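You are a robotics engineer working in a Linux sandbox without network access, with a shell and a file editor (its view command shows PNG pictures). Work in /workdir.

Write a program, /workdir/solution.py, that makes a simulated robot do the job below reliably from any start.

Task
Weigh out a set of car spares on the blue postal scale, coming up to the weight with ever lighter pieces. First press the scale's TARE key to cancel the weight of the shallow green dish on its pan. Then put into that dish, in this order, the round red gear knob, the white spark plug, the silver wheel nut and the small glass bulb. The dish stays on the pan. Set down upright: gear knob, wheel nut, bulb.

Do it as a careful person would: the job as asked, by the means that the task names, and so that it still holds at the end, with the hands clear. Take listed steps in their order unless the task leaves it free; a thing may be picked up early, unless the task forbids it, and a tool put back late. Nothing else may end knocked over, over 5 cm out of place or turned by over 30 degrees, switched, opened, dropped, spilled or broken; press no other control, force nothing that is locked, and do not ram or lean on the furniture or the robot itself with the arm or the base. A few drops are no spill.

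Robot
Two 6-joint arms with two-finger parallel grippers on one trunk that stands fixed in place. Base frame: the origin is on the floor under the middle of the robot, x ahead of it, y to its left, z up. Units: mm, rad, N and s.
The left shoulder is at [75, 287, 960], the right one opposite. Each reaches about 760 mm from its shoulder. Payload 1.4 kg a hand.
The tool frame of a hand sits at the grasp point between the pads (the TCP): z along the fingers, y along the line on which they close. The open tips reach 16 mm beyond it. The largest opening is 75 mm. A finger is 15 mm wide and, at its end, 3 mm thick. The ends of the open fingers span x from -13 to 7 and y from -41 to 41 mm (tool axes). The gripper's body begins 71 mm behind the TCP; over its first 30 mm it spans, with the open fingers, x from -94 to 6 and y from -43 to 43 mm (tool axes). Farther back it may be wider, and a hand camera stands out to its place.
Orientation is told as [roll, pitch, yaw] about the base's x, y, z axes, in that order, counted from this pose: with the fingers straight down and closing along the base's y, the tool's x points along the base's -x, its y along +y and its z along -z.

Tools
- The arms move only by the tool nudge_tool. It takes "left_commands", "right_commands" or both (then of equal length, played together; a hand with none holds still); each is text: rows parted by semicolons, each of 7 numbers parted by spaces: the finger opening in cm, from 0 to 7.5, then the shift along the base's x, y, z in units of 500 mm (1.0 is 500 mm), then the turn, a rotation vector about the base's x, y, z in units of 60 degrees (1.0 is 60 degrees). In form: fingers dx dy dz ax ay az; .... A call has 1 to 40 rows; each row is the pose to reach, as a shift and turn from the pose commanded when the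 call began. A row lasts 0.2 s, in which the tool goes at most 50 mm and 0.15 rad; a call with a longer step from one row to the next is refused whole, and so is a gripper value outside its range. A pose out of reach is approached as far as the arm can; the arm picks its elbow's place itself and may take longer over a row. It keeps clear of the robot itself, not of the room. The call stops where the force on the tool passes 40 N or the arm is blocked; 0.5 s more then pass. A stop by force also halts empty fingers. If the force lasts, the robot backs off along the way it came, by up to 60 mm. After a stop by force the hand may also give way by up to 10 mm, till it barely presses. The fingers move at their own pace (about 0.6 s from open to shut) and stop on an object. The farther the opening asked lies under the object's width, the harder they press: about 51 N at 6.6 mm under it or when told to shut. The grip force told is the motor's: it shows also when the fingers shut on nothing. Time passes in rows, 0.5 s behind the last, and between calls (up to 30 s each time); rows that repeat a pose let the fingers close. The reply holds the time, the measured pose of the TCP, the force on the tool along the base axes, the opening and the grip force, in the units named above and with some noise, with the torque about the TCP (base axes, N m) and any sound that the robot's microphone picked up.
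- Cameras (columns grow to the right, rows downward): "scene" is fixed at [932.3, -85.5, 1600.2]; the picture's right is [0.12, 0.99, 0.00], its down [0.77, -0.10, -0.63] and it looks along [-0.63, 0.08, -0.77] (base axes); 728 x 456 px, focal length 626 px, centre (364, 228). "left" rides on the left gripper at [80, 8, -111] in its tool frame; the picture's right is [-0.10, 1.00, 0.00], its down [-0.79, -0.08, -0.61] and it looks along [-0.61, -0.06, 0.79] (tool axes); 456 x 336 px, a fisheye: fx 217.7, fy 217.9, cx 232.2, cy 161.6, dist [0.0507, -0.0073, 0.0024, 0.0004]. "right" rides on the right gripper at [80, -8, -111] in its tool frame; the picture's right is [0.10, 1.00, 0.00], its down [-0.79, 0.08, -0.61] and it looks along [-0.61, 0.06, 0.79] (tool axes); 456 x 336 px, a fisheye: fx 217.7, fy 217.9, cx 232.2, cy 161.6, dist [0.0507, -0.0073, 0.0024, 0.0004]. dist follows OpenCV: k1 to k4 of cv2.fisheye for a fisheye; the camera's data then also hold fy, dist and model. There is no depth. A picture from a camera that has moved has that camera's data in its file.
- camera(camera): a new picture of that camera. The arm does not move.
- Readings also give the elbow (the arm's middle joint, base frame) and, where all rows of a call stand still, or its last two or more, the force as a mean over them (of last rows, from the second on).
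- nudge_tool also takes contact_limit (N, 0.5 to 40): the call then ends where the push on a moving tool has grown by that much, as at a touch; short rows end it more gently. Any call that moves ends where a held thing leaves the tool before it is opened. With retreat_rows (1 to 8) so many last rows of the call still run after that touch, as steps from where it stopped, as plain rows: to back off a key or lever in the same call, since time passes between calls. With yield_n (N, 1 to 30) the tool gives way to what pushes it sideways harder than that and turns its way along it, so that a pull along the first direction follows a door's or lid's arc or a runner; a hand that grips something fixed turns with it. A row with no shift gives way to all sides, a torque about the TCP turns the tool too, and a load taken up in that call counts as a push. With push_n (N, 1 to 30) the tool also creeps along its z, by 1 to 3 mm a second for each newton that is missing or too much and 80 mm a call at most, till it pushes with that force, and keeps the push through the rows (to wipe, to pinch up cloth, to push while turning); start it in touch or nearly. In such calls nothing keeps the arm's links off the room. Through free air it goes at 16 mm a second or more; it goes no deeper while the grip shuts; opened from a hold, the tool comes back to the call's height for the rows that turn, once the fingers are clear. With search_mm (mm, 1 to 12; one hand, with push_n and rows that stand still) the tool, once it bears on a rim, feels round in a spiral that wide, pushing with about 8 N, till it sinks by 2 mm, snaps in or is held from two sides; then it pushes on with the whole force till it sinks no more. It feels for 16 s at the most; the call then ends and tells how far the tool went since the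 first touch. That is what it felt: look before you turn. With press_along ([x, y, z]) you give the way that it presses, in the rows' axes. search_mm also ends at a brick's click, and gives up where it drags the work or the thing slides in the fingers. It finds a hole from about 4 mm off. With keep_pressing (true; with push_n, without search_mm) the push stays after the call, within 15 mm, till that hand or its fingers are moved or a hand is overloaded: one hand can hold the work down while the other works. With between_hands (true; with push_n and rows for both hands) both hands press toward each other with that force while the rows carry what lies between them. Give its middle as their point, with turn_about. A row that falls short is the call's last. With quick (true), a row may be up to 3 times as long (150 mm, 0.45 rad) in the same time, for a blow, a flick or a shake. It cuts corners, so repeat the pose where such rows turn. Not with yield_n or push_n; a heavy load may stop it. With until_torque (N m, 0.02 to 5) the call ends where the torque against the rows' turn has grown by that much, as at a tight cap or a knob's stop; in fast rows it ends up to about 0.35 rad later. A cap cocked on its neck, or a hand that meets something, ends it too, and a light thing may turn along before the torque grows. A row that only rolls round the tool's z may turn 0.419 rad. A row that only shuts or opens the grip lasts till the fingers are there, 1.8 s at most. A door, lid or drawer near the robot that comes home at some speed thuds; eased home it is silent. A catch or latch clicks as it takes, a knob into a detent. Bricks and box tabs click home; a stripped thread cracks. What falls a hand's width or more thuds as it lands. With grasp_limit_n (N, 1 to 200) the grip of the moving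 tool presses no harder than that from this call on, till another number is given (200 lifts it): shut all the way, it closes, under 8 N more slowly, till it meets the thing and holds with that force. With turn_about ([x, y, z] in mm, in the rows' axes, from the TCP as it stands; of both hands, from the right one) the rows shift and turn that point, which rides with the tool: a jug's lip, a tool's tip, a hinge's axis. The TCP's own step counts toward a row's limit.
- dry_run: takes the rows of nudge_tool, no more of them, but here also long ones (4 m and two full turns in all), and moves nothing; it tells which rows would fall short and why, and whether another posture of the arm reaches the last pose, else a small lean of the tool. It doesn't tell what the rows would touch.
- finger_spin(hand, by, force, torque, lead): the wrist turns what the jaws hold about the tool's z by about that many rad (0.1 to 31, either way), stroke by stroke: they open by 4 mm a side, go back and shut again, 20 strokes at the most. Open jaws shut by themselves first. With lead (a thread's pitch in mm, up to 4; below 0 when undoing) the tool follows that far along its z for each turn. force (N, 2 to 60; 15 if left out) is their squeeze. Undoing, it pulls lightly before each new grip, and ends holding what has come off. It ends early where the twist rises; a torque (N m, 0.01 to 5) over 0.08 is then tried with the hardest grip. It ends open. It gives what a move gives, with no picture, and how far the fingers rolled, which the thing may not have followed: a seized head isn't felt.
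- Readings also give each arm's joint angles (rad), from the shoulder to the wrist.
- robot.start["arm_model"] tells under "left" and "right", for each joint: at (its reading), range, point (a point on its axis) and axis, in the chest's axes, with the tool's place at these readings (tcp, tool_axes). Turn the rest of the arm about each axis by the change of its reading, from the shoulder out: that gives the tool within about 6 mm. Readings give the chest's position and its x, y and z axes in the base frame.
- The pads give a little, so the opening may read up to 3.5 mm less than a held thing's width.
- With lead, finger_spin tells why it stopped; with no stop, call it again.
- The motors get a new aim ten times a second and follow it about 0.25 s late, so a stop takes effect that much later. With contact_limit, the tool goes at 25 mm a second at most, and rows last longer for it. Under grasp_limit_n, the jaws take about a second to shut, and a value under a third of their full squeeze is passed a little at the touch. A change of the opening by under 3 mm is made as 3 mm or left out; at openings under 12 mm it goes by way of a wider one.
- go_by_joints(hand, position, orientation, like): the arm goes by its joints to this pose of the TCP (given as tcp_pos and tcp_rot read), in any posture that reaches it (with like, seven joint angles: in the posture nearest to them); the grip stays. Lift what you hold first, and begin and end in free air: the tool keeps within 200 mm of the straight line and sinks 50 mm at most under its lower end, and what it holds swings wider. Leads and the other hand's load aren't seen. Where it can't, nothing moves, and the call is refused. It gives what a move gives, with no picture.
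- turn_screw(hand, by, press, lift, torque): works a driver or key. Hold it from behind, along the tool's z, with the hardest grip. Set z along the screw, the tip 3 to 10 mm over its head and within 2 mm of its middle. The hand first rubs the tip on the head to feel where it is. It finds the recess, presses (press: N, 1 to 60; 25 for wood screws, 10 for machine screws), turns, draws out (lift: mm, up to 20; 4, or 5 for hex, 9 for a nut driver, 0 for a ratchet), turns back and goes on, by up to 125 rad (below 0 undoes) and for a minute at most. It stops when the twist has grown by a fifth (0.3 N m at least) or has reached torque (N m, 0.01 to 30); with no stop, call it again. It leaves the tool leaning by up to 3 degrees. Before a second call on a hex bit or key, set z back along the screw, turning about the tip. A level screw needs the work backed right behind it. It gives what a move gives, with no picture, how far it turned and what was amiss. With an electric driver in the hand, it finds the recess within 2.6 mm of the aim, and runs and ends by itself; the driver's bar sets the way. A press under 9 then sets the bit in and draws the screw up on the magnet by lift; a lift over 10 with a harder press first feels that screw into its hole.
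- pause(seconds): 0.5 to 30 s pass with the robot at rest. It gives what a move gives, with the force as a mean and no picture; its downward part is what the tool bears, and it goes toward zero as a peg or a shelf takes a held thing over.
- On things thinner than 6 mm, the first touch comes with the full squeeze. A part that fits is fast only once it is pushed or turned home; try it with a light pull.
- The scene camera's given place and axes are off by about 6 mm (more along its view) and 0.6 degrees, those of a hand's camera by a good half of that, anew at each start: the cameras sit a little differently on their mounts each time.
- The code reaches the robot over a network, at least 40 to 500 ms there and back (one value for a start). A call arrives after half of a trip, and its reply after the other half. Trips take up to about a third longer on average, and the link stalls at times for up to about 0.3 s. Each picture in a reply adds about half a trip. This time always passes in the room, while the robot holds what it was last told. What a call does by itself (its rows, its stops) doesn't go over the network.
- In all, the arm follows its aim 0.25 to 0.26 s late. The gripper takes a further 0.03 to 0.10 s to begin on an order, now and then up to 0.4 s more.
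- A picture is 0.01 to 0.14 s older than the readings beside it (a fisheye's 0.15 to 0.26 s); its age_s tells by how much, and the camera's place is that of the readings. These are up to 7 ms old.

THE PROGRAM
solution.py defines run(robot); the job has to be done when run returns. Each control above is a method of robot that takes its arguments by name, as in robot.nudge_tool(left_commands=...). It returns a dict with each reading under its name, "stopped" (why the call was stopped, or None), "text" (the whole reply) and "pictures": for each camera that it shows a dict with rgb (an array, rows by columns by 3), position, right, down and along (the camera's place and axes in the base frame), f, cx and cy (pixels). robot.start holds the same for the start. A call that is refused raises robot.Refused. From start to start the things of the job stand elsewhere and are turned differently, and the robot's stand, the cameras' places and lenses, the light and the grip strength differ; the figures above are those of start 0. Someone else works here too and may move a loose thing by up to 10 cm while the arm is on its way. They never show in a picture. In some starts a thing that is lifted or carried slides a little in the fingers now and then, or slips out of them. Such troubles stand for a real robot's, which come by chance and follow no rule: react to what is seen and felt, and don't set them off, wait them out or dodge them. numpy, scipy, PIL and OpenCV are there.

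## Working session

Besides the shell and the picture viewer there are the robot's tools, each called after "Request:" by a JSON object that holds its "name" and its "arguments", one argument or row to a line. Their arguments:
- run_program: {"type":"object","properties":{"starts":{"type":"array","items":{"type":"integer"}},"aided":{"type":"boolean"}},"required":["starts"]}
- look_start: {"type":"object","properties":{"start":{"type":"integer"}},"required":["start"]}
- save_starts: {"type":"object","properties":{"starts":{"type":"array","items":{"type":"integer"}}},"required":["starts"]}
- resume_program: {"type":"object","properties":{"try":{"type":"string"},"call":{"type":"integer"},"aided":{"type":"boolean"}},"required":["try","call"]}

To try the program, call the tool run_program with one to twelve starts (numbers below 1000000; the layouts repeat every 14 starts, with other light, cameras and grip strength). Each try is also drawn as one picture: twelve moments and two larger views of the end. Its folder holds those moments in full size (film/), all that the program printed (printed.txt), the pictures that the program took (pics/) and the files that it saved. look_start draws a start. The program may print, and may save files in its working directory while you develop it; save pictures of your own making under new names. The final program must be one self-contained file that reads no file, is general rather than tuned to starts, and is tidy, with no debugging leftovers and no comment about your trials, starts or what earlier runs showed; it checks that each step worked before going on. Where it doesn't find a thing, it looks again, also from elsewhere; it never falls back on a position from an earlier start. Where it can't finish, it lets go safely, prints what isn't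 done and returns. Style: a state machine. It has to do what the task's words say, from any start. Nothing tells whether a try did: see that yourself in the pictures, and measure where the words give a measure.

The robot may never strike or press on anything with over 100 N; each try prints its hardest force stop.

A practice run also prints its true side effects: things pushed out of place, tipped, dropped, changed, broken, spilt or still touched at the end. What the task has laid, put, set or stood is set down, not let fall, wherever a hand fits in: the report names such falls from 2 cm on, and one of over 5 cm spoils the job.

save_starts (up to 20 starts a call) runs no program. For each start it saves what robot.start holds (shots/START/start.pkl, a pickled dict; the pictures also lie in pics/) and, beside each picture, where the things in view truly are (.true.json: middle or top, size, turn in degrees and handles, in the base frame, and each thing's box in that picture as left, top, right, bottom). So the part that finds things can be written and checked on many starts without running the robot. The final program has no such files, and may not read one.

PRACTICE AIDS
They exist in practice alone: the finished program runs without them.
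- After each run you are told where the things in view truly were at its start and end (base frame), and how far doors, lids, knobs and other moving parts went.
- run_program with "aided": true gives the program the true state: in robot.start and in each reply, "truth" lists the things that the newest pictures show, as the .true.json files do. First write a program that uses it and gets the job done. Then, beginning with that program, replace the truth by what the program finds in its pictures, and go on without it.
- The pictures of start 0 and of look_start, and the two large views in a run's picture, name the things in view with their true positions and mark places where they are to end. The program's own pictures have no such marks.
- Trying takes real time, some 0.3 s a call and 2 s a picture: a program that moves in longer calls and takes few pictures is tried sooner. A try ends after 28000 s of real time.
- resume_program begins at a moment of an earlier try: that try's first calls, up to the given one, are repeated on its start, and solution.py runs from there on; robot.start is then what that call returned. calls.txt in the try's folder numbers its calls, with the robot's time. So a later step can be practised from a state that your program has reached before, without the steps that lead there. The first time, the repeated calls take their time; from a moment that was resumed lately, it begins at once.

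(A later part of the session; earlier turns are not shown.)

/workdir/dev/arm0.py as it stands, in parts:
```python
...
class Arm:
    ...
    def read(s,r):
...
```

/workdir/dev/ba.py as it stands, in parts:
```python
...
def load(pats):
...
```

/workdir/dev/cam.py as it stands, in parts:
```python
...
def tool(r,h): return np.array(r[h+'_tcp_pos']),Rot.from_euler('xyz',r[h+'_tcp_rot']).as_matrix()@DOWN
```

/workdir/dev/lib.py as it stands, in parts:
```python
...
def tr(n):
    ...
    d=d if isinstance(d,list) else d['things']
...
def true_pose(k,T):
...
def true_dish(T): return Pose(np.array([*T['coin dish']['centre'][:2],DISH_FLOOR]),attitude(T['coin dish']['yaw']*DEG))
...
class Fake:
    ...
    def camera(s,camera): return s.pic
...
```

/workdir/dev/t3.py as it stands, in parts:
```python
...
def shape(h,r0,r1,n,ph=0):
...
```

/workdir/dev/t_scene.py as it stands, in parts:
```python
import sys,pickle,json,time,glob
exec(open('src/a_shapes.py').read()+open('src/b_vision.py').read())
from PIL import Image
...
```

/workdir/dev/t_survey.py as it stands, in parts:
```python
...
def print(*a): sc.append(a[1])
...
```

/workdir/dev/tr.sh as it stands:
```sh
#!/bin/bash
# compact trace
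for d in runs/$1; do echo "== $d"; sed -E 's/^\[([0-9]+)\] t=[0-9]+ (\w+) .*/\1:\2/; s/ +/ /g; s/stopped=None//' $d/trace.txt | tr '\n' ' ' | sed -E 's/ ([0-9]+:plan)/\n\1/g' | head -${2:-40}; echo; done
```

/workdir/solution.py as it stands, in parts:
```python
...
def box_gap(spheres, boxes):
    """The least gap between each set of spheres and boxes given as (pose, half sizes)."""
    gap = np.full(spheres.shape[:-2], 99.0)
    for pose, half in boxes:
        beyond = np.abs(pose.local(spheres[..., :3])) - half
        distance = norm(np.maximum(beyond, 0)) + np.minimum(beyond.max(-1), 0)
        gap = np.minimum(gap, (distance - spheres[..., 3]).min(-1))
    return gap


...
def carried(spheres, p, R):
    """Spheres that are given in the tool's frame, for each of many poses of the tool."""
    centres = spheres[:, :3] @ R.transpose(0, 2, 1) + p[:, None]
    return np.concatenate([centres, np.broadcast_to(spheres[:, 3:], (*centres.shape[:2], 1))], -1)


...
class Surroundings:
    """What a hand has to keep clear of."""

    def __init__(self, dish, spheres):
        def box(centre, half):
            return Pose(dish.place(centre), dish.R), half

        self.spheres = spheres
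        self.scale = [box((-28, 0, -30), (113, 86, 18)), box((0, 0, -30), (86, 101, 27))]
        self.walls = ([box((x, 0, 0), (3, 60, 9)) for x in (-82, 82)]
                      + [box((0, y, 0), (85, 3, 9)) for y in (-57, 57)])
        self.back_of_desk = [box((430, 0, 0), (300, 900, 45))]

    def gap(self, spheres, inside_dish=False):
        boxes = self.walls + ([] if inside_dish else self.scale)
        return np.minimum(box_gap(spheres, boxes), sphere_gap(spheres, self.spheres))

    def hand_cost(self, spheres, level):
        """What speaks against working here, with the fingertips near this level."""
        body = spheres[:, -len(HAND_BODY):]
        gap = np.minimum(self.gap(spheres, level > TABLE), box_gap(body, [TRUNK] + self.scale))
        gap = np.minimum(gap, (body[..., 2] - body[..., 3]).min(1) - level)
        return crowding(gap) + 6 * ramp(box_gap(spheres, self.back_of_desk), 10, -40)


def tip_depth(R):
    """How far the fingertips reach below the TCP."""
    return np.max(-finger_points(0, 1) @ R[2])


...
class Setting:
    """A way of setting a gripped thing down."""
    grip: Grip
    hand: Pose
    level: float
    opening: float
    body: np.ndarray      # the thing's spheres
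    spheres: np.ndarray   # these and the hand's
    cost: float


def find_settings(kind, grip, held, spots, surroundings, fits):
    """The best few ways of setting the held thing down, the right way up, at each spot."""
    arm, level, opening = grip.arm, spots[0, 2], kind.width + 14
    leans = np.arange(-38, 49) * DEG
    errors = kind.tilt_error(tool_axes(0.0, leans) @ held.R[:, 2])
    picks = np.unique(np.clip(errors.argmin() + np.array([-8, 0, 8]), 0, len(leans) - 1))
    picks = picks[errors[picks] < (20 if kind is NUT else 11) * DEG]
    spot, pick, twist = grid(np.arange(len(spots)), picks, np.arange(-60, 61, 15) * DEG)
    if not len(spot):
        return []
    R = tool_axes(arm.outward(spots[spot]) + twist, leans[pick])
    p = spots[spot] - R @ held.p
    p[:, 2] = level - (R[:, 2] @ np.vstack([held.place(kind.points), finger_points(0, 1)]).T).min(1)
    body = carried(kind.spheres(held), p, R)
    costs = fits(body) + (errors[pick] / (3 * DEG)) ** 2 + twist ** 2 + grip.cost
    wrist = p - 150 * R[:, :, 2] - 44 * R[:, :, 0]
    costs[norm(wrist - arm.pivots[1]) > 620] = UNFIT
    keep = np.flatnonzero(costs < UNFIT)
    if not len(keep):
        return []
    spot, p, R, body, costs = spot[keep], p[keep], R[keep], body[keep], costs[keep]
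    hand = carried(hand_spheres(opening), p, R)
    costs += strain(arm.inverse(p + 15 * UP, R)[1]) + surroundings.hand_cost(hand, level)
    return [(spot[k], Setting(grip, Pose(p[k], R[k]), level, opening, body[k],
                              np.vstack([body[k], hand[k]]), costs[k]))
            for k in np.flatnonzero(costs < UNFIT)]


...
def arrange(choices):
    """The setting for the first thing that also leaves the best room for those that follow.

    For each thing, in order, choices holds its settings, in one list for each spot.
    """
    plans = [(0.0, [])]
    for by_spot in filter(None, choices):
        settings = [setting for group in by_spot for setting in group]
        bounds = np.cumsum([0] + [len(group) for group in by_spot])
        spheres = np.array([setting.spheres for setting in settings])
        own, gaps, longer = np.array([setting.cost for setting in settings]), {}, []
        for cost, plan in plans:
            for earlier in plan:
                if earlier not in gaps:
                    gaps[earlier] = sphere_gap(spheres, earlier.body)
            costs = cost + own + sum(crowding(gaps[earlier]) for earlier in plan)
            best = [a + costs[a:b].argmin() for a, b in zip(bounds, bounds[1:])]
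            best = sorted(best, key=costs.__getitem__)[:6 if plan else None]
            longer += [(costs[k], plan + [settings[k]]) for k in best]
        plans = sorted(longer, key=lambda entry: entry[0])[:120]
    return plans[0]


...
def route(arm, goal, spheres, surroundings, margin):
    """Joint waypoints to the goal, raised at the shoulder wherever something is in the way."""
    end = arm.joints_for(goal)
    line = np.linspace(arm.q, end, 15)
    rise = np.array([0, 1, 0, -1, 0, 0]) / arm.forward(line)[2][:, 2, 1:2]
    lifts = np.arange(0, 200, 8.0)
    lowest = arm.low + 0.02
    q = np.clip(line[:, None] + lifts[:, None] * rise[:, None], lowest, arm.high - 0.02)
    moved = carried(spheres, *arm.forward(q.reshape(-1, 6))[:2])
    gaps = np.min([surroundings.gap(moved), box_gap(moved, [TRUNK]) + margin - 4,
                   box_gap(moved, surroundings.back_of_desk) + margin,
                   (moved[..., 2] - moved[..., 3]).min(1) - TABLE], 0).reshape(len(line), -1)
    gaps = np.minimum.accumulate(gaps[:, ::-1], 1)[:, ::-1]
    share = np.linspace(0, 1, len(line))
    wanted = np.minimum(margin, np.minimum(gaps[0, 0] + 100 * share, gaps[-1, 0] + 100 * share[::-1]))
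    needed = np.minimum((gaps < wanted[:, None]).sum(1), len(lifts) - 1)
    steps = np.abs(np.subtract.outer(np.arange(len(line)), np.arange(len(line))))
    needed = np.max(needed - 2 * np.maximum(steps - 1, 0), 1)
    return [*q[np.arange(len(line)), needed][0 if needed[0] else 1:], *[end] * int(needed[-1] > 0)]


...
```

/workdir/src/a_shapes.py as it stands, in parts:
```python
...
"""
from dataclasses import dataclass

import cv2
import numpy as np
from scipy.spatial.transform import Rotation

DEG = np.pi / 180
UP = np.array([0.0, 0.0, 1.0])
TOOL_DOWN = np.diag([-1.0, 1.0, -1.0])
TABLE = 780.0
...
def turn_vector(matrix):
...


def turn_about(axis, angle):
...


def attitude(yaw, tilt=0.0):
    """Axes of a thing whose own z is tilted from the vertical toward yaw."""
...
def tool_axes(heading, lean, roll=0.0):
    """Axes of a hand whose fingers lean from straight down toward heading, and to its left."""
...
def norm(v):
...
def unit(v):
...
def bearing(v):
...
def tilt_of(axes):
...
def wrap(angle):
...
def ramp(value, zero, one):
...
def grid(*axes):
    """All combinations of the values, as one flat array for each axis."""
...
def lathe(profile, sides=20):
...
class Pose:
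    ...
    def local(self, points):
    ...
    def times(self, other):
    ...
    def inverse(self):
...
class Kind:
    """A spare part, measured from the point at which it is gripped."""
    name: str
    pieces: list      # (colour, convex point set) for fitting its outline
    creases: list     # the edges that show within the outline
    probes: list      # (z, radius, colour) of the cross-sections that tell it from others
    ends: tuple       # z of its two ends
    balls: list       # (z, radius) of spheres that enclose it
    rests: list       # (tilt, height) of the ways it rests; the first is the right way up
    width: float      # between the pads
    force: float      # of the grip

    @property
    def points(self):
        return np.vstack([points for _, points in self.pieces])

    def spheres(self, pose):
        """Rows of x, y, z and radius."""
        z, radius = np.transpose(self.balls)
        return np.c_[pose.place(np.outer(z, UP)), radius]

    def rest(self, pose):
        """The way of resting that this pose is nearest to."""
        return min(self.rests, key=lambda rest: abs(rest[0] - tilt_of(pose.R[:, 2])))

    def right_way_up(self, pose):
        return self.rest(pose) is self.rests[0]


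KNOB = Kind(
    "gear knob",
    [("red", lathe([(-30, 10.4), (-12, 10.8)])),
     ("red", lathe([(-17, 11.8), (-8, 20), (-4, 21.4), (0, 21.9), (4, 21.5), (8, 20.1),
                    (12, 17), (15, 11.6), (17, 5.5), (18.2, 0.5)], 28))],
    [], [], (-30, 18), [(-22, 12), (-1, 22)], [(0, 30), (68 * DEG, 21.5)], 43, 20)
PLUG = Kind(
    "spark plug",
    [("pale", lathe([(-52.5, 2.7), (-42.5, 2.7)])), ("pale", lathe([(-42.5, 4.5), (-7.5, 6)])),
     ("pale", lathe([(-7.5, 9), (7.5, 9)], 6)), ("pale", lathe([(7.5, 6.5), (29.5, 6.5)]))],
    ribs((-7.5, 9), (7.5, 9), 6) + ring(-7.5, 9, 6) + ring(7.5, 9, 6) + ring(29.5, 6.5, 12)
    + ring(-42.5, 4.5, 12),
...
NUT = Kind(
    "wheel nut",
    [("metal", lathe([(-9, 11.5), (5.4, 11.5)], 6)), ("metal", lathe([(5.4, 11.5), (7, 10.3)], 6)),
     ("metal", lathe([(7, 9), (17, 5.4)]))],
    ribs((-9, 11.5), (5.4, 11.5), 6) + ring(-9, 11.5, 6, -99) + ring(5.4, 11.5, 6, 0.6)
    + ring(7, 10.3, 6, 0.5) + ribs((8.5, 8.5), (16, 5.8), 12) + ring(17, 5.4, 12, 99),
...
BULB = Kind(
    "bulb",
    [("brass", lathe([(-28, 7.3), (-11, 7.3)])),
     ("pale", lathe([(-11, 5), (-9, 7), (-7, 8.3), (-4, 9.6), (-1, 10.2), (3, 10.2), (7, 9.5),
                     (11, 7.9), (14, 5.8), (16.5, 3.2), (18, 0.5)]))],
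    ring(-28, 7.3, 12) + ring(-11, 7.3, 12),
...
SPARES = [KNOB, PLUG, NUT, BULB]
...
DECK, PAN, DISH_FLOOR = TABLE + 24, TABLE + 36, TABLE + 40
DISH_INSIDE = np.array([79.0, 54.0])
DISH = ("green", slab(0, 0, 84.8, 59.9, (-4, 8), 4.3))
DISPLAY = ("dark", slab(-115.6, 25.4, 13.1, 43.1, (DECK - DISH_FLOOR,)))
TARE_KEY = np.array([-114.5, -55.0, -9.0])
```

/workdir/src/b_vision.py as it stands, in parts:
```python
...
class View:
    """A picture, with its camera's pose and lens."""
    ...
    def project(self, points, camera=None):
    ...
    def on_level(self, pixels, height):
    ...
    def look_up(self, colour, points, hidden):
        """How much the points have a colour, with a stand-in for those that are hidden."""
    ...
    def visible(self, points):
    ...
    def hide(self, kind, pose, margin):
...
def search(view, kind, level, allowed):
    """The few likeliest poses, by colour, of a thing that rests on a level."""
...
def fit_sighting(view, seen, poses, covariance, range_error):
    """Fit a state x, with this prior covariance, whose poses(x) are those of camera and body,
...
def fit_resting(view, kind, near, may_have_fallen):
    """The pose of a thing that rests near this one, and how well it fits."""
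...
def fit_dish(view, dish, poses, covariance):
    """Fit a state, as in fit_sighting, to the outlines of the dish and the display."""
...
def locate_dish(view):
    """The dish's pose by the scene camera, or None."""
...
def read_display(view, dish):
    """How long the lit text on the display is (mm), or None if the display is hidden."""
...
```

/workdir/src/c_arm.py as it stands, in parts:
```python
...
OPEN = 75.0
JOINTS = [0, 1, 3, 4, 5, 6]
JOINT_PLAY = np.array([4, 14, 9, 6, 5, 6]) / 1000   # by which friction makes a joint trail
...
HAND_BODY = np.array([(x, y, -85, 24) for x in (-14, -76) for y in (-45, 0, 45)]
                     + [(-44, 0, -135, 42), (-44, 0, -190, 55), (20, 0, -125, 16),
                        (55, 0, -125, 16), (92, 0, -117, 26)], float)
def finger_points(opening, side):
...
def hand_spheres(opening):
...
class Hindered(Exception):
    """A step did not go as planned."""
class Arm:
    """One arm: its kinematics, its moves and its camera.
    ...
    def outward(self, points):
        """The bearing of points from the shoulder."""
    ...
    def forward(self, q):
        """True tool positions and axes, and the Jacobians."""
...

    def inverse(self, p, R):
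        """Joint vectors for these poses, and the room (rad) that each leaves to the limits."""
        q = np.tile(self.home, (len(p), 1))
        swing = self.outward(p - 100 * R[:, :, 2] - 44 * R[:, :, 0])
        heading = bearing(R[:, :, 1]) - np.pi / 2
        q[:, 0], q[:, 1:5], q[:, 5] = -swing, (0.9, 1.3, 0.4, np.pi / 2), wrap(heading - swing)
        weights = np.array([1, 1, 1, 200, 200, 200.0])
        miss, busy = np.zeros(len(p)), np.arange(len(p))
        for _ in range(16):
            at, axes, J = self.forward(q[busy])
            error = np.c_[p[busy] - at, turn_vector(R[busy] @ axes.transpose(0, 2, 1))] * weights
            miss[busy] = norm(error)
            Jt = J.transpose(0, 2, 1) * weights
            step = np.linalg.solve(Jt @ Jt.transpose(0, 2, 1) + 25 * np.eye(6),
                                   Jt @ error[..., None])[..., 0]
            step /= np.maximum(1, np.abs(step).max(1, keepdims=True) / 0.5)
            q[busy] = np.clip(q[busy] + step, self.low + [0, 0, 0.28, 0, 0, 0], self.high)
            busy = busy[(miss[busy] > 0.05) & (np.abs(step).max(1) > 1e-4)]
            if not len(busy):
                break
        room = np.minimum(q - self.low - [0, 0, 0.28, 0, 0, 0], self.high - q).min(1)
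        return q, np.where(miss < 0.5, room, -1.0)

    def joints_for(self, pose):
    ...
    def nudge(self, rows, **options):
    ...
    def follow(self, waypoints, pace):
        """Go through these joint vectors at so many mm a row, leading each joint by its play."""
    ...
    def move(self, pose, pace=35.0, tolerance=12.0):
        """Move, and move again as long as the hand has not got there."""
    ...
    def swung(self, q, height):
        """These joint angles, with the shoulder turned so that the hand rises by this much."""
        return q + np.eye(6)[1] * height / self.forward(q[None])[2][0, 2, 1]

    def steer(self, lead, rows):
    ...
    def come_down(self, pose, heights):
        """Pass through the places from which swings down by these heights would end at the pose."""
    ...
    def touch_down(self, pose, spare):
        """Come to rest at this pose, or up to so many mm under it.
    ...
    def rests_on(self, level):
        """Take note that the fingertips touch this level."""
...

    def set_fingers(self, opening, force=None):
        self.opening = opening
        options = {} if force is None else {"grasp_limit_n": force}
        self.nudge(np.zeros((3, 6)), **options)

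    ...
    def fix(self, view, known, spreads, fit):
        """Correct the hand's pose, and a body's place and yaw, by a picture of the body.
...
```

```bash
cd /workdir && dev/tr.sh '015*start9' 12; dev/tr.sh '015*start11' 12; cat runs/015_start9/printed.txt | tail -5; ls runs/015_start9; python3 -c "
import json
d=json.load(open('shots/0/pics/000_scene.true.json'))
print(json.dumps(d)[:2500])"
```

```text
== runs/015_start9
0:survey fit 1.0 1:tare dish 0.76 dish 0.76 dish 0.87 display None  [15]  ['heard: click'] dish 0.86 dish 0.96 display 33
16:plan  right lean 15 twist 30 open 75 cost 0.1/1.5 at [-44. 20. 19.] thing [ 369. -226. 810.] 16:approach dish 0.94 fit 1.0
21:plan  right lean 15 twist 15 open 75 cost 0.1/1.9 at [-44. -20. 18.] thing [ 425. -221. 810.] 21:approach fit 1.0
23:plan  right lean 15 twist 15 open 75 cost 0.1/1.9 at [-44. -20. 18.] thing [ 453. -218. 810.] 23:approach fit 1.0 25:descend fit 0.99 fit 0.97 miss [0.1 0.3 1.4] 32:close width 42.9 33:carry 35:set_down dish 0.92 dish 0.94 held 0.84 slid [ 2.4 0.1 -3.9] -1.0 rest [-0.5 0.5 4.6] 46:inspect fit 0.99
47:plan  right lean 22 twist 180 open 46 cost 0.6/1.2 at [ 21. -18. 9.] thing [ 513. -336. 789.] 47:approach fit 0.49 49:descend fit 0.46 fit 0.39 miss [2.1 0.6 0.9] 56:close width 14.5 57:carry 59:set_down dish 0.96 dish 0.89 held 0.39 slid [ 2.5 -5. -18.9] 34.0 rest [2.8 1.8 7.4] 70:inspect fit 0.4
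71:plan  left lean 15 twist 330 open 50 cost 0.1/1.4 at [-44. 30. 14.] thing [402. 166. 789.] 71:approach rival 0.23 fit 0.38 74:descend rival 0.25 fit 0.35 rival 0.26 fit 0.39 miss [0.6 5.6 0.5] rival 0.26 fit 0.38 miss [1.1 1. 1.1] 87:close width 19.5 88:carry 90:set_down dish 0.9 dish 0.82 held 0.39 slid [ 0.9 -0. -1.1] -0.0 rest [ 0.5 -1.5 2. ] 100:inspect rival 0.24 fit 0.39
101:plan  left lean 22 twist 180 open 50 cost 1.3/2.6 at [16. 18. 11.] thing [410. 293. 791.] 101:approach fit 0.52 103:descend fit 0.55 fit 0.49 miss [3.4 2.5 1.2] fit 0.5 miss [1.7 0.5 1. ] 115:close width 17.5 116:carry 118:set_down dish 0.9 dish 0.89 held 0.44 slid [ 0.2 -0.7 8.3] 28.0 rest [ 2.1 -1.9 2.6] 129:inspect fit 0.63
130:plan 130:finish Done. 
== runs/015_start11
0:survey fit 1.0 1:tare dish 0.76 dish 0.71 dish 0.8 display 60  [15]  ['heard: click'] dish 0.86 display 34
14:plan  right lean 22 twist 0 open 75 cost 0.6/2.8 at [-44. -20. 19.] thing [ 419. -258. 810.] 14:approach fit 1.0 16:descend fit 0.99 fit 0.9 miss [0. 0.1 0.1] 23:close width 42.8 24:carry 26:set_down dish 0.97 dish 0.87 held 0.75 slid [1.2 0.4 0.9] -0.0 rest [3.5 2.1 6.5] 38:inspect fit 1.0
39:plan  right lean 38 twist 0 open 46 cost 5.5/7.8 at [ 24. -15. 9.] thing [ 623. -200. 789.] 39:approach fit 0.45 41:descend fit 0.41 fit 0.33 miss [1. 6.1 2.7] fit 0.4 miss [0.8 1.1 0.4] 54:close width 14.6 55:carry  [84] stopped=stopped in row 5 (right hand): the held thing left the tool; the commanded pose is now the measured one [] carry: stopped in row 5 (right hand): the held thing left the tool; the commanded pose is now the measured one 57:recover 59:survey
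61:plan  right lean 38 twist 0 open 46 cost 5.5/7.2 at [ 35. -15. 9.] thing [ 620. -199. 789.] 61:approach fit 0.35 63:descend fit 0.32 fit 0.3 miss [0.6 1.1 1.7] 70:close width 17.3 71:carry 73:set_down dish 0.92 dish 0.76 held 0.35 slid [-0.3 0.3 -0.3] 1.0 rest [2. 0.7 2.2] 86:inspect fit 0.34
87:plan  left lean 15 twist 30 open 50 cost 0.1/1.5 at [-44. 30. 13.] thing [434. 325. 789.] 87:approach dish 0.79 rival 0.22 fit 0.3 rival 0.22 fit 0.3 approach: the wheel nut is not to be seen 92:recover 93:survey
96:plan  left lean 15 twist 30 open 50 cost 0.1/1.4 at [-44. 30. 13.] thing [434. 324. 789.] 96:approach rival 0.25 fit 0.36 99:descend rival 0.26 fit 0.38 rival 0.24 fit 0.4 miss [2.3 0.8 1.2] 106:close width 19.4 107:carry 109:set_down dish 0.89 dish 0.83 held 0.36 slid [-2. 0.1 2.1] -2.0 rest [ 0.7 -0.9 3.5] 124:inspect rival 0.31 fit 0.39
125:plan  left lean 22 twist 0 open 50 cost 0.6/1.2 at [ 6. 23. 11.] thing [602. 277. 791.] 125:approach fit 0.59 127:descend fit 0.58 fit 0.51 miss [2.6 2.9 1.1] fit 0.55 miss [0.9 0.7 1. ] 141:close width 17.7 142:carry 144:set_down dish 0.96 dish 0.9 held 0.5 slid [ 1. -0.6 4.1] 8.0 rest [ 4.4 -2.3 5. ] 155:inspect fit 0.55
156:plan 156:finish Done. 
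Done.
calls.txt
film
film.png
log.pkl
pics
printed.txt
solution.py
trace.txt
{"time_s": 0.0, "things": [{"name": "postal scale tare key", "centre": [410.0, -78.0, 809.0], "handles": [[410.0, -78.0, 811.0]], "moves": "slides", "axis": [0.0, 0.0, -1.0], "now": -0.0, "shut_open": [0.0, 3.0], "box": [320, 285, 341, 299]}, {"name": "gear knob", "centre": [457.0, -282.0, 804.0], "size": [44.0, 44.0, 48.0], "yaw": -74.0, "tilt": 0, "foot_top_z": [780.0, 828.0], "box": [178, 318, 210, 350]}, {"name": "coin dish", "top": [523.0, -21.0, 819.0], "size": [158.0, 108.0], "yaw": 1.0}, {"name": "spark plug", "centre": [524.0, -333.0, 789.0], "size": [15.0, 82.0, 18.0], "yaw": -171.0, "tilt": 0, "foot_top_z": [780.0, 798.0], "box": [127, 375, 188, 397]}, {"name": "wheel nut", "centre": [382.0, 277.0, 793.0], "size": [23.0, 20.0, 26.0], "yaw": -122.0, "tilt": 0, "foot_top_z": [780.0, 806.0], "box": [541, 252, 557, 269]}, {"name": "tail lamp bulb", "centre": [504.0, 308.0, 790.0], "size": [18.0, 46.0, 21.0], "yaw": 75.0, "tilt": 0, "foot_top_z": [780.0, 801.0], "box": [586, 310, 601, 340]}, {"name": "postal scale", "centre": [495.0, -22.0, 798.0], "size": [200.0, 225.0, 36.0], "yaw": -89.0, "tilt": 0, "foot_top_z": [780.0, 816.0], "box": [303, 270, 461, 420]}, {"name": "coin dish", "centre": [523.0, -21.0, 822.0], "size": [170.0, 120.0, 12.0], "yaw": 1.0, "tilt": 0, "foot_top_z": [816.0, 828.0], "box": [329, 292, 433, 413]}, {"name": "rubber stamp", "centre": [670.0, -128.0, 819.0], "size": [62.0, 32.0, 78.0], "yaw": -89.0, "tilt": 0, "foot_top_z": [780.0, 858.0], "handles": [[670.0, -128.0, 841.0]], "box": [296, 446, 320, 456]}]}
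```

View /workdir/start0/pics/000_scene.png

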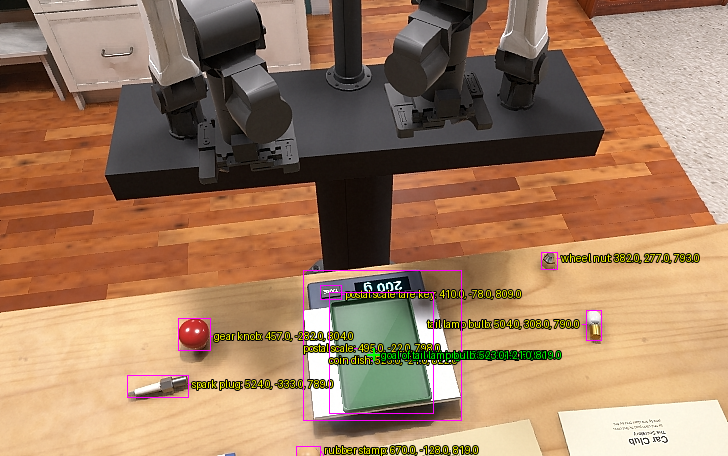

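```bash
cd /workdir && cat > src/d_plan.py <<'EOF'


# ---------------------------------------------------------------- keeping clear

UNFIT = 100.0       # a plan that costs this much is not to be carried out
TRUNK = (Pose(np.array([78.0, 0.0, 855.0]), np.eye(3)), (135, 443, 52))


def box_gap(spheres, boxes):
    """The least gap between each set of spheres and boxes given as (pose, half sizes)."""
    gap = np.full(spheres.shape[:-2], 99.0)
    for pose, half in boxes:
        x, y, z = np.moveaxis(np.abs(pose.local(spheres[..., :3])) - half, -1, 0)
        distance = (np.sqrt(sum(np.maximum(beyond, 0) ** 2 for beyond in (x, y, z)))
                    + np.minimum(np.maximum(np.maximum(x, y), z), 0))
        gap = np.minimum(gap, (distance - spheres[..., 3]).min(-1))
    return gap


def sphere_gap(spheres, bodies):
    """The least gap between each set of spheres and the spheres of these bodies."""
    others = np.vstack([*bodies, np.zeros(4)])
    distance = (cdist(others[:, :3], spheres[..., :3].reshape(-1, 3)) - others[:, 3:]).min(0)
    return (distance.reshape(spheres.shape[:-1]) - spheres[..., 3]).min(-1)


def bottom(spheres):
    return (spheres[..., 2] - spheres[..., 3]).min(-1)


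def carried(spheres, p, R):
    """Spheres that are given in the tool's frame, for each of many poses of the tool."""
    centres = spheres[:, :3] @ R.transpose(0, 2, 1) + p[:, None]
    return np.concatenate([centres, np.broadcast_to(spheres[:, 3:], (*centres.shape[:2], 1))], -1)


def swept(spheres, arm, q):
    """Likewise, all along the swing down to each of these joint vectors."""
    return np.concatenate([carried(spheres, *arm.forward(arm.swung(q, height))[:2])
                           for height in (54, 36, 18, 0)], 1)


def crowding(gap):
    return (np.maximum(15 - gap, 0) / 5) ** 2 + UNFIT * (gap < 2)


def strain(room):
    return (np.maximum(0.4 - room, 0) / 0.15) ** 2 + UNFIT * (room < 0.09)


class Surroundings:
    """What a hand has to keep clear of."""

    def __init__(self, desk, without=None):
        def box(centre, half):
            return Pose(desk.dish.place(centre), desk.dish.R), half

        self.bodies = [kind.spheres(pose) + [0, 0, 0, kind.berth]
                       for kind, pose in desk.things.items() if kind is not without]
        self.scale = ([box((-28, 0, -31), (113, 86, 18)), box((0, 0, -31), (86, 101, 27))]
                      + [box((x, 0, -1), (3, 60, 9)) for x in (-82, 82)]
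                      + [box((0, y, -1), (85, 3, 9)) for y in (-57, 57)])
        self.back_of_desk = [box((430, 0, -1), (300, 900, 45))]

    def gap(self, spheres, level):
        """The gaps to what stands higher than a level."""
        boxes = [(pose, half) for pose, half in self.scale if pose.p[2] + half[2] > level + 4]
        return np.minimum(box_gap(spheres, boxes), sphere_gap(spheres, self.bodies))

    def room(self, spheres, margin):
        """The room that a hand on its way has, beyond this margin."""
        return np.min([self.gap(spheres, TABLE) - margin, bottom(spheres) - TABLE - margin,
                       box_gap(spheres, [TRUNK]) - 4, box_gap(spheres, self.back_of_desk)], 0)

    def hand_cost(self, spheres, level):
        """What speaks against working here, with the fingertips near this level."""
        body = spheres[:, -len(HAND_BODY):]
        gap = np.min([self.gap(spheres, level), box_gap(body, [TRUNK]), bottom(body) - level], 0)
        return crowding(gap) + 6 * ramp(box_gap(spheres, self.back_of_desk), 10, -40)


def hover(arm, pose, shift, spheres, surroundings):
    """A pose that is in reach and in the clear, shifted from another as nearly as wanted."""
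    out, up = grid(np.arange(-60, 46, 15), np.arange(-30, 61, 15))
    changes = np.c_[out, 0 * out, up] @ attitude(arm.outward(pose.p)).T
    p, R = pose.p + shift + changes, np.tile(pose.R, (len(changes), 1, 1))
    lack = np.maximum(-surroundings.room(carried(spheres, p, R), 22), 0)
    costs = norm(changes) + 5 * lack + 1000 * (arm.inverse(p, R)[1] < 0.07)
    return Pose(p[costs.argmin()], pose.R)


def swing_start(arm, pose, spheres, surroundings):
    """The lowest pose, on the swing down to this one, that is well in the clear."""
    p, R, _ = arm.forward(arm.swung(arm.joints_for(pose), np.arange(42, 103, 5.0)[:, None]))
    lowest = np.minimum(surroundings.room(carried(spheres, p, R), 20), 0).argmax()
    return Pose(p[lowest], R[lowest])


def route(arm, goal, spheres, surroundings, margin):
    """Joint waypoints to the goal, raised at the shoulder wherever something is in the way."""
    line = np.linspace(arm.q, arm.joints_for(goal), 15)
    rise = np.array([0, 1, 0, -1, 0, 0]) / arm.forward(line)[2][:, 2, 1:2]
    lifts, steps = np.arange(0, 200, 8.0), np.arange(len(line))
    q = np.clip(line[:, None] + lifts[:, None] * rise[:, None], arm.low + 0.02, arm.high - 0.02)
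    room = surroundings.room(carried(spheres, *arm.forward(q.reshape(-1, 6))[:2]), margin)
    room = np.minimum.accumulate(room.reshape(len(line), -1)[:, ::-1], 1)[:, ::-1]
    wanted = np.minimum(0, np.minimum(room[0, 0] + 7 * steps, room[-1, 0] + 7 * steps[::-1]))
    needed = np.minimum((room < wanted[:, None]).sum(1), len(lifts) - 1)
    needed = np.max(needed - 2 * np.maximum(np.abs(steps - steps[:, None]) - 1, 0), 1)
    return [*q[steps, needed][0 if needed[0] else 1:], *[line[-1]] * int(needed[-1] > 0)]


# ---------------------------------------------------------------- planning

@dataclass(eq=False)
class Grip:
    """A way of holding a thing."""
    arm: Arm
    opening: float
    held: Pose        # the thing's pose in the hand
    cost: float

    def hand(self, thing):
        return thing.times(self.held.inverse())


@dataclass(eq=False)
class Setting:
    """A way of setting a gripped thing down."""
    grip: Grip
    hand: Pose
    level: float
    opening: float
    cost: float = 0.0
    spot: int = 0
    body: np.ndarray = None       # the spheres of the thing, once it rests
    spheres: np.ndarray = None    # those of thing and hand, all the way down

    def outcome(self):
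        """The spot at which this leaves the thing and, if that lies, the way it points."""
        axis = self.hand.R @ self.grip.held.R[:, 2]
        return self.spot, None if axis[2] > 0.8 else round(bearing(axis) / (15 * DEG)) % 24


def tip_depth(R, opening):
    """How far the fingertips reach below the TCP."""
    tips = np.vstack([finger_points(0, side) for side in (-1, 1)])
    return np.max(-R[..., 2, :] @ tips.T, -1) + np.abs(R[..., 2, 1]) * opening / 2


def all_grips(arm, kind, rest, plays, twists, rolls):
    """Grips on a thing that rests so; it lies as deep between the pads as the level allows."""
    tilt, height = rest
    play, twist, lean, roll = grid(plays, twists, np.arange(-5, 7) * 7.5, rolls if tilt else [0])
    opening = kind.width + play + 2 * (kind is KNOB)
    R = tool_axes(twist * DEG, lean * DEG, roll * DEG)
    x = -1.5 + 3.2 * lean * DEG
    z = (tip_depth(R, opening) + 3 * (kind is KNOB) + x * R[:, 2, 0] - height) / -R[:, 2, 2]
    places = np.where(z[:, None] > 1, np.c_[x, 0 * x, z], [-4, 0, 1])
    axes = R.transpose(0, 2, 1) @ attitude(0.0, tilt)
    on_corners = (kind is NUT and not tilt) * (1 + np.cos(6 * twist * DEG))
    costs = ((30 - play) / 6 + np.abs((lean - 8) / 17) ** 3 + (roll / 7) ** 2 + 3 * on_corners
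             + np.maximum(z - 9, 0) ** 2)
    square = np.abs(axes[:, 1, 2]) < (0.5 if kind is KNOB else 0.01)
    return [Grip(arm, opening[k], Pose(places[k], axes[k]), costs[k])
            for k in np.flatnonzero(square & (z < 13.5))]


def attitudes_for(kind, held, tilt):
    """Axes of a hand with no heading that give the held thing about this tilt, and their costs."""
    lean, roll = grid(np.arange(-38, 49), np.arange(-30, 31, 2))
    R = tool_axes(0.0, lean * DEG, roll * DEG)
    errors = np.abs(tilt_of(R @ held.R[:, 2]) - tilt) / ((20 if kind is NUT else 11) * DEG)
    costs = 13 * errors ** 2 + (roll / 15) ** 2
    best = costs.argmin()
    fit = (roll == roll[best]) & ((lean - lean[best]) % 8 == 0) & (errors < 1)
    return R[fit], costs[fit]


def find_settings(kind, grip, tilt, spots, surroundings):
    """Ways of setting the gripped thing down, with this tilt, at these spots."""
    arm, held, opening = grip.arm, grip.held, kind.width + 14
    attitudes, costs = attitudes_for(kind, held, tilt)
    spot, pick, twist = grid(np.arange(len(spots)), np.arange(len(costs)), np.arange(-7, 8))
    if not len(spot):
        return []
    level = spots[0, 2]
    R = attitude((np.round(arm.outward(spots[spot]) / (15 * DEG)) + twist) * 15 * DEG) @ attitudes[pick]
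    p = spots[spot] - R @ held.p
    p[:, 2] = level + np.maximum(tip_depth(R, opening), np.max(-R[:, 2] @ held.place(kind.points).T, 1))
    body = carried(kind.spheres(held), p, R)
    costs = (grip.cost + costs[pick] + (twist / 4) ** 2
             + crowding(surroundings.gap(body, level) + (3 if level > TABLE else -20)))
    q, room = arm.inverse(p, R, costs < UNFIT)
    costs += strain(room)
    kept = np.argsort(costs)[:min(500, np.sum(costs < UNFIT))]
    if not len(kept):
        return []
    spheres = swept(np.vstack([kind.spheres(held), hand_spheres(opening)]), arm, q[kept])
    costs[kept] += surroundings.hand_cost(spheres, level)
    return [Setting(grip, Pose(p[k], R[k]), level, opening, costs[k], spot[k],
                    body[k] + [0, 0, 0, kind.berth], sweep)
            for k, sweep in zip(kept, spheres) if costs[k] < UNFIT]


def cheapest(options, group_of, each):
    """The cheapest few options of each group, as one list a group."""
    groups = {}
    for option in sorted(options, key=lambda option: option.cost):
        groups.setdefault(group_of(option), []).append(option)
    return [group[:each] for group in groups.values()]


def arrange(choices):
    """The setting for the first thing that also leaves the best room for those that follow.

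    For each thing, in order, choices holds its settings, in one list for each spot.
    """
    plans = [(0.0, [])]
    for by_spot in filter(None, choices):
        settings = [setting for group in by_spot for setting in group]
        bounds = np.cumsum([0] + [len(group) for group in by_spot])
        spheres = np.array([setting.spheres for setting in settings])
        own, crowded, longer = np.array([setting.cost for setting in settings]), {}, []
        for cost, plan in plans:
            for earlier in plan:
                if earlier not in crowded:
                    crowded[earlier] = crowding(sphere_gap(spheres, [earlier.body]))
            costs = cost + own + sum(crowded[earlier] for earlier in plan)
            best = [a + costs[a:b].argmin() for a, b in zip(bounds, bounds[1:])]
            best = sorted(best, key=costs.__getitem__)[:6 if plan else None]
            longer += [(costs[k], plan + [settings[k]]) for k in best]
        plans = sorted(longer, key=lambda entry: entry[0])[:120]
    return plans[0][1][0]


class Planner:
    """Chooses arms, grips and places."""

    def __init__(self, desk, arms):
        self.desk, self.arms = desk, arms
        self.failed = []        # the poses of the hand in grips that went wrong

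    def key_press(self):
        """The arm and the axes of its hand for pressing the TARE key, or None."""
        key, options = self.desk.dish.place(TARE_KEY), []
        twist, lean = grid(np.arange(-45, 46, 15) * DEG, np.arange(10, 41, 5) * DEG)
        for arm in self.arms:
            R = tool_axes(arm.outward(key) + twist, lean)
            p = key - R @ FINGERTIP
            costs = (Surroundings(self.desk).hand_cost(carried(hand_spheres(0), p, R), PAN)
                     + strain(arm.inverse(p + 30 * UP, R)[1]) + twist ** 2 + (lean / 0.35) ** 2)
            options += zip(costs, [arm] * len(R), R)
        cost, arm, R = min(options, key=lambda option: option[0])
        return (arm, R) if cost < UNFIT else None

    def grips(self, kind):
        """The grips that can be had on a spare: the best for each way it may lie in each hand."""
        thing, surroundings, found = self.desk.things[kind], Surroundings(self.desk, kind), []
        for arm in self.arms:
            grips = all_grips(arm, kind, kind.rest(thing), (30, 20, 12), range(0, 360, 15),
                              range(-20, 21, 10))
            hands = [grip.hand(thing) for grip in grips]
            p, R = np.array([hand.p for hand in hands]), np.array([hand.R for hand in hands])
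            q, room = arm.inverse(p, R)
            costs = strain(room) + 0.4 * q[:, 5] ** 2 + [grip.cost for grip in grips]
            for failed in self.failed:
                costs += 4 * (norm(p - failed.p) < 20) * (norm(turn_vector(R @ failed.R.T)) < 0.2)
            for opening in {grip.opening for grip in grips}:
                alike = np.array([grip.opening == opening for grip in grips]) & (costs < UNFIT)
                if alike.any():
                    costs[alike] += surroundings.hand_cost(
                        swept(hand_spheres(opening), arm, q[alike]), self.desk.level_at(thing.p))
            found += [replace(grip, cost=cost) for grip, cost in zip(grips, costs) if cost < UNFIT]
        groups = cheapest(found, lambda grip: (grip.arm, *np.round(10 * grip.held.R[:, 2])), 1)
        return [group[0] for group in groups]

    def into_dish(self, kind, grips):
        """The best few settings with these grips, in one list for each spot of the dish."""
        x, y = grid(np.arange(-55, 56, 11), np.arange(-30, 31, 10))
        spots, surroundings = self.desk.dish.place(np.c_[x, y, 0 * x]), Surroundings(self.desk, kind)
        return cheapest([setting for grip in grips for setting in find_settings(
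            kind, grip, kind.rests[0][0], spots, surroundings)], lambda setting: setting.spot, 5)

    def by_way_of_table(self, kind, grips):
        """Settings on the table from which a new grip leads into the dish, with their whole costs."""
        def settings(grip, rest):
            return find_settings(kind, grip, rest[0], self.desk.bare, Surroundings(self.desk, kind))

        onward = {}
        for arm, rest in product(self.arms, kind.rests):
            for grip in all_grips(arm, kind, rest, [30], (30,) if rest[0] == 0 else (0, 180), [0]):
                last = self.into_dish(kind, [replace(grip, cost=0.0)])
                for setting in settings(grip, rest) if last else ():
                    onward[setting.outcome()] = min(onward.get(setting.outcome(), UNFIT),
                                                    setting.cost + last[0][0].cost)
        for grip, rest in product(grips[:40], kind.rests):
            for setting in settings(grip, rest):
                if setting.outcome() in onward:
                    yield replace(setting, cost=setting.cost + onward[setting.outcome()] + 10)

    def choose(self, kind, grips, later):
        """The best setting with one of these grips, mindful of the spares to follow, or None."""
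        direct = self.into_dish(kind, grips)
        if not direct or direct[0][0].cost > grips[0].cost + 20:
            detour = min(self.by_way_of_table(kind, grips) if grips else (),
                         key=lambda setting: setting.cost, default=None)
            if not direct or detour and detour.cost < direct[0][0].cost:
                return detour
        return arrange([direct] + [self.into_dish(other, self.grips(other)[:6]) for other in later
                                   if other in self.desk.things])
EOF
cat > src/b_world.py <<'EOF'


# ---------------------------------------------------------------- what is where

class Desk:
    """What is known of the scale and the spares, and how pictures add to it."""

    def __init__(self):
        self.dish = None
        self.bare = None        # places where the table is free
        self.things = {}        # the pose of each spare that has been found, unless it is held
        self.upset = set()      # the spares that may have fallen, or fallen over
        self.misses = []        # (spare, place) where a closer look did not find it

    def level_at(self, points):
        """The height of what a thing at each of these places rests on."""
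        x, y, _ = np.moveaxis(self.dish.local(points), -1, 0)
        return np.select([(abs(x) < 82) & (abs(y) < 57), (abs(x) < 86) & (abs(y) < 101),
                          (abs(x + 28) < 113) & (abs(y) < 86)], [DISH_FLOOR, PAN, DECK], TABLE)

    def at_rest(self, kind, seen):
        """A spare's pose, with the height and the tilt at which it rests there."""
        tilt, height = kind.rest(seen)
        return Pose(np.r_[seen.p[:2], self.level_at(seen.p) + height],
                    attitude(bearing(seen.R[:, 2 if tilt else 0]), tilt))

    def in_place(self, kind, pose):
        ends = pose.place(np.outer(kind.ends, UP))
        return kind.right_way_up(pose) and (self.level_at(ends) == DISH_FLOOR).all()

    def guesses(self, view, kind, level, near, reach):
        """Where the colours suggest a spare on a level."""
        def allowed(points):
            x, y, _ = np.moveaxis(self.dish.local(points), -1, 0)
            in_front = self.level_at(view.on_level(view.project(points), PAN))
            return ((self.level_at(points) == level) & ((level >= PAN) | (in_front < PAN))
                    & (x > -210) & (x < (400 if kind in self.upset else 190)) & (abs(y) < 560)
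                    & (near is None or norm((points - near)[..., :2]) < reach))

        return search(view, kind, level, allowed)

    def find(self, view, kind, near=None, reach=None):
        """Seek a spare, all over a view or within reach of a place.

        Returns the pose that the view shows and the one at which it must rest, or None.
        """
        known, upset = self.things.get(kind), kind in self.upset
        guesses = [known] if known and view.visible(known.p) else []
        for level in (TABLE, DISH_FLOOR, PAN, DECK)[:4 if upset else 2]:
            guesses += self.guesses(view, kind, level, near, reach)
        best, highest = None, 0.43 if view.fisheye else 0.39
        for guess in guesses:
            if known and min(known.R[2, 2], guess.R[2, 2]) > 0.8:
                guess = Pose(guess.p, known.R)
            seen, score = fit_resting(view, kind, guess, upset)
            if known:
                score -= 0.06 * ramp(norm(guess.p - known.p), 15, 45)
            else:
                score -= 0.04 * sum(other is kind and norm(place - guess.p) < 25
                                    for other, place in self.misses)
            if score > highest:
                place = view.on_level(view.project(seen.p),
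                                      self.level_at(guess.p) + kind.rest(seen)[1])
                best, highest = (seen, self.at_rest(kind, Pose(place, seen.R))), score
        print("fit", round(highest, 2) if best else None)
        return best

    def survey(self, view, kinds):
        """Bring what is known up to date by a view of the whole desk."""
        dish = locate_dish(view)
        if dish and (self.dish is None or norm(dish.p - self.dish.p) > 12):
            self.dish = dish
        if self.dish is None:
            return
        x, y = grid(np.arange(-170, 71, 40), np.arange(-360, 361, 60))
        spots = self.dish.place(np.c_[x, y, np.full(len(x), TABLE - DISH_FLOOR)])
        all_round = spots[:, None] + lathe([(0, 25), (0, 50)], 12)
        self.bare = spots[np.all((view.look_up("ground", all_round, 0) > 0.5)
                                 & (self.level_at(all_round) == TABLE), 1)]
        for kind in (KNOB, BULB, PLUG, NUT):
            sighting, known = kind in kinds and self.find(view, kind), self.things.get(kind)
            if sighting:
                seen, pose = sighting
                view.hide(kind, seen, 2)
                # What a hand's camera has seen from close by is the more exact.
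                if not known or norm(pose.p - known.p) > 15 or not kind.right_way_up(pose):
                    self.things[kind] = pose
EOF
cat > src/e_job.py <<'EOF'


# ---------------------------------------------------------------- the job

VIEWPOINTS = [(480, -220), (480, 220), (520, 0), (480, -420), (480, 420)]


class GiveUp(Exception):
    """The job cannot be finished."""


class Job:
    """The state machine: each state is a method that returns the next one."""

    def __init__(self, robot):
        self.robot = robot
        self.arms = [Arm(robot, side) for side in ("left", "right")]
        self.desk = Desk()
        self.planner = Planner(self.desk, self.arms)
        self.tries = Counter()
        self.tared = False
        self.placed = set()       # the spares that have been set down in the dish
        self.arm = None           # the one at work; the other is parked
        self.kind = None          # the spare that is being dealt with
        self.setting = None       # the plan for it
        self.held = None          # its pose in the hand
        self.way_back = None      # the setting that puts it back where it was
        self.last_seen = {}       # where each spare was before it went missing

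    def run(self):
        state = self.survey
        while state:
            try:
                state = state()
            except (Hindered, self.robot.Refused) as trouble:
                print(f"{state.__name__}: {trouble}")
                state = self.recover
            except GiveUp as reason:
                print(f"Giving up: {reason}")
                state = self.finish

    # -- what is known

    def undone(self):
        things = self.desk.things
        return [kind for kind in SPARES if not (
            kind in self.placed and kind in things and self.desk.in_place(kind, things[kind]))]

    def count(self, what, most):
        self.tries[what] += 1
        if self.tries[what] > most:
            raise GiveUp(f"too many tries to {what}")
        return self.tries[what]

    def grip_pose(self):
        return self.setting.grip.hand(self.desk.things[self.kind])

    # -- seeing

    def look(self, sought=None):
        """A view from the working hand, blind to the spares other than the one that is sought."""
        view = self.arm.look()
        for kind, pose in self.desk.things.items():
            if kind is not sought and view.visible(pose.place(kind.points)).any():
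                view.hide(kind, pose, 3)
        if self.held:
            view.hide(self.kind, self.arm.pose.times(self.held), 3)
        return view

    def sight_dish(self, needed=True):
        """Correct the working hand's pose by the dish; returns the view."""
        view, dish = self.look(), self.desk.dish

        def fit(poses, covariance):
            state, covariance, share = fit_dish(view, dish, poses, covariance)
            print("dish", round(share, 2))
            return state if share > 0.5 else None, covariance

        seen = self.arm.fix(view, dish, (0.5, 0.4 * DEG), fit)
        if needed and not seen:
            raise Hindered("the dish is not where it was")
        self.desk.dish = seen or dish
        return view

    def spot(self, view):
        """Find the spare in a view from the working hand, near where it should be."""
        kind, desk = self.kind, self.desk
        sighting = desk.find(view, kind, desk.things[kind].p, 150 if kind is KNOB else 35)
        if not sighting:
            self.last_seen[kind] = desk.things.pop(kind).p
            desk.misses.append((kind, self.last_seen[kind]))
            raise Hindered(f"the {kind.name} is not where it was")
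        return sighting

    def sight_thing(self):
        """Correct the poses of hand and spare by one another; tells whether it has been moved."""
        arm, kind, known = self.arm, self.kind, self.desk.things[self.kind]
        view = self.look(kind)
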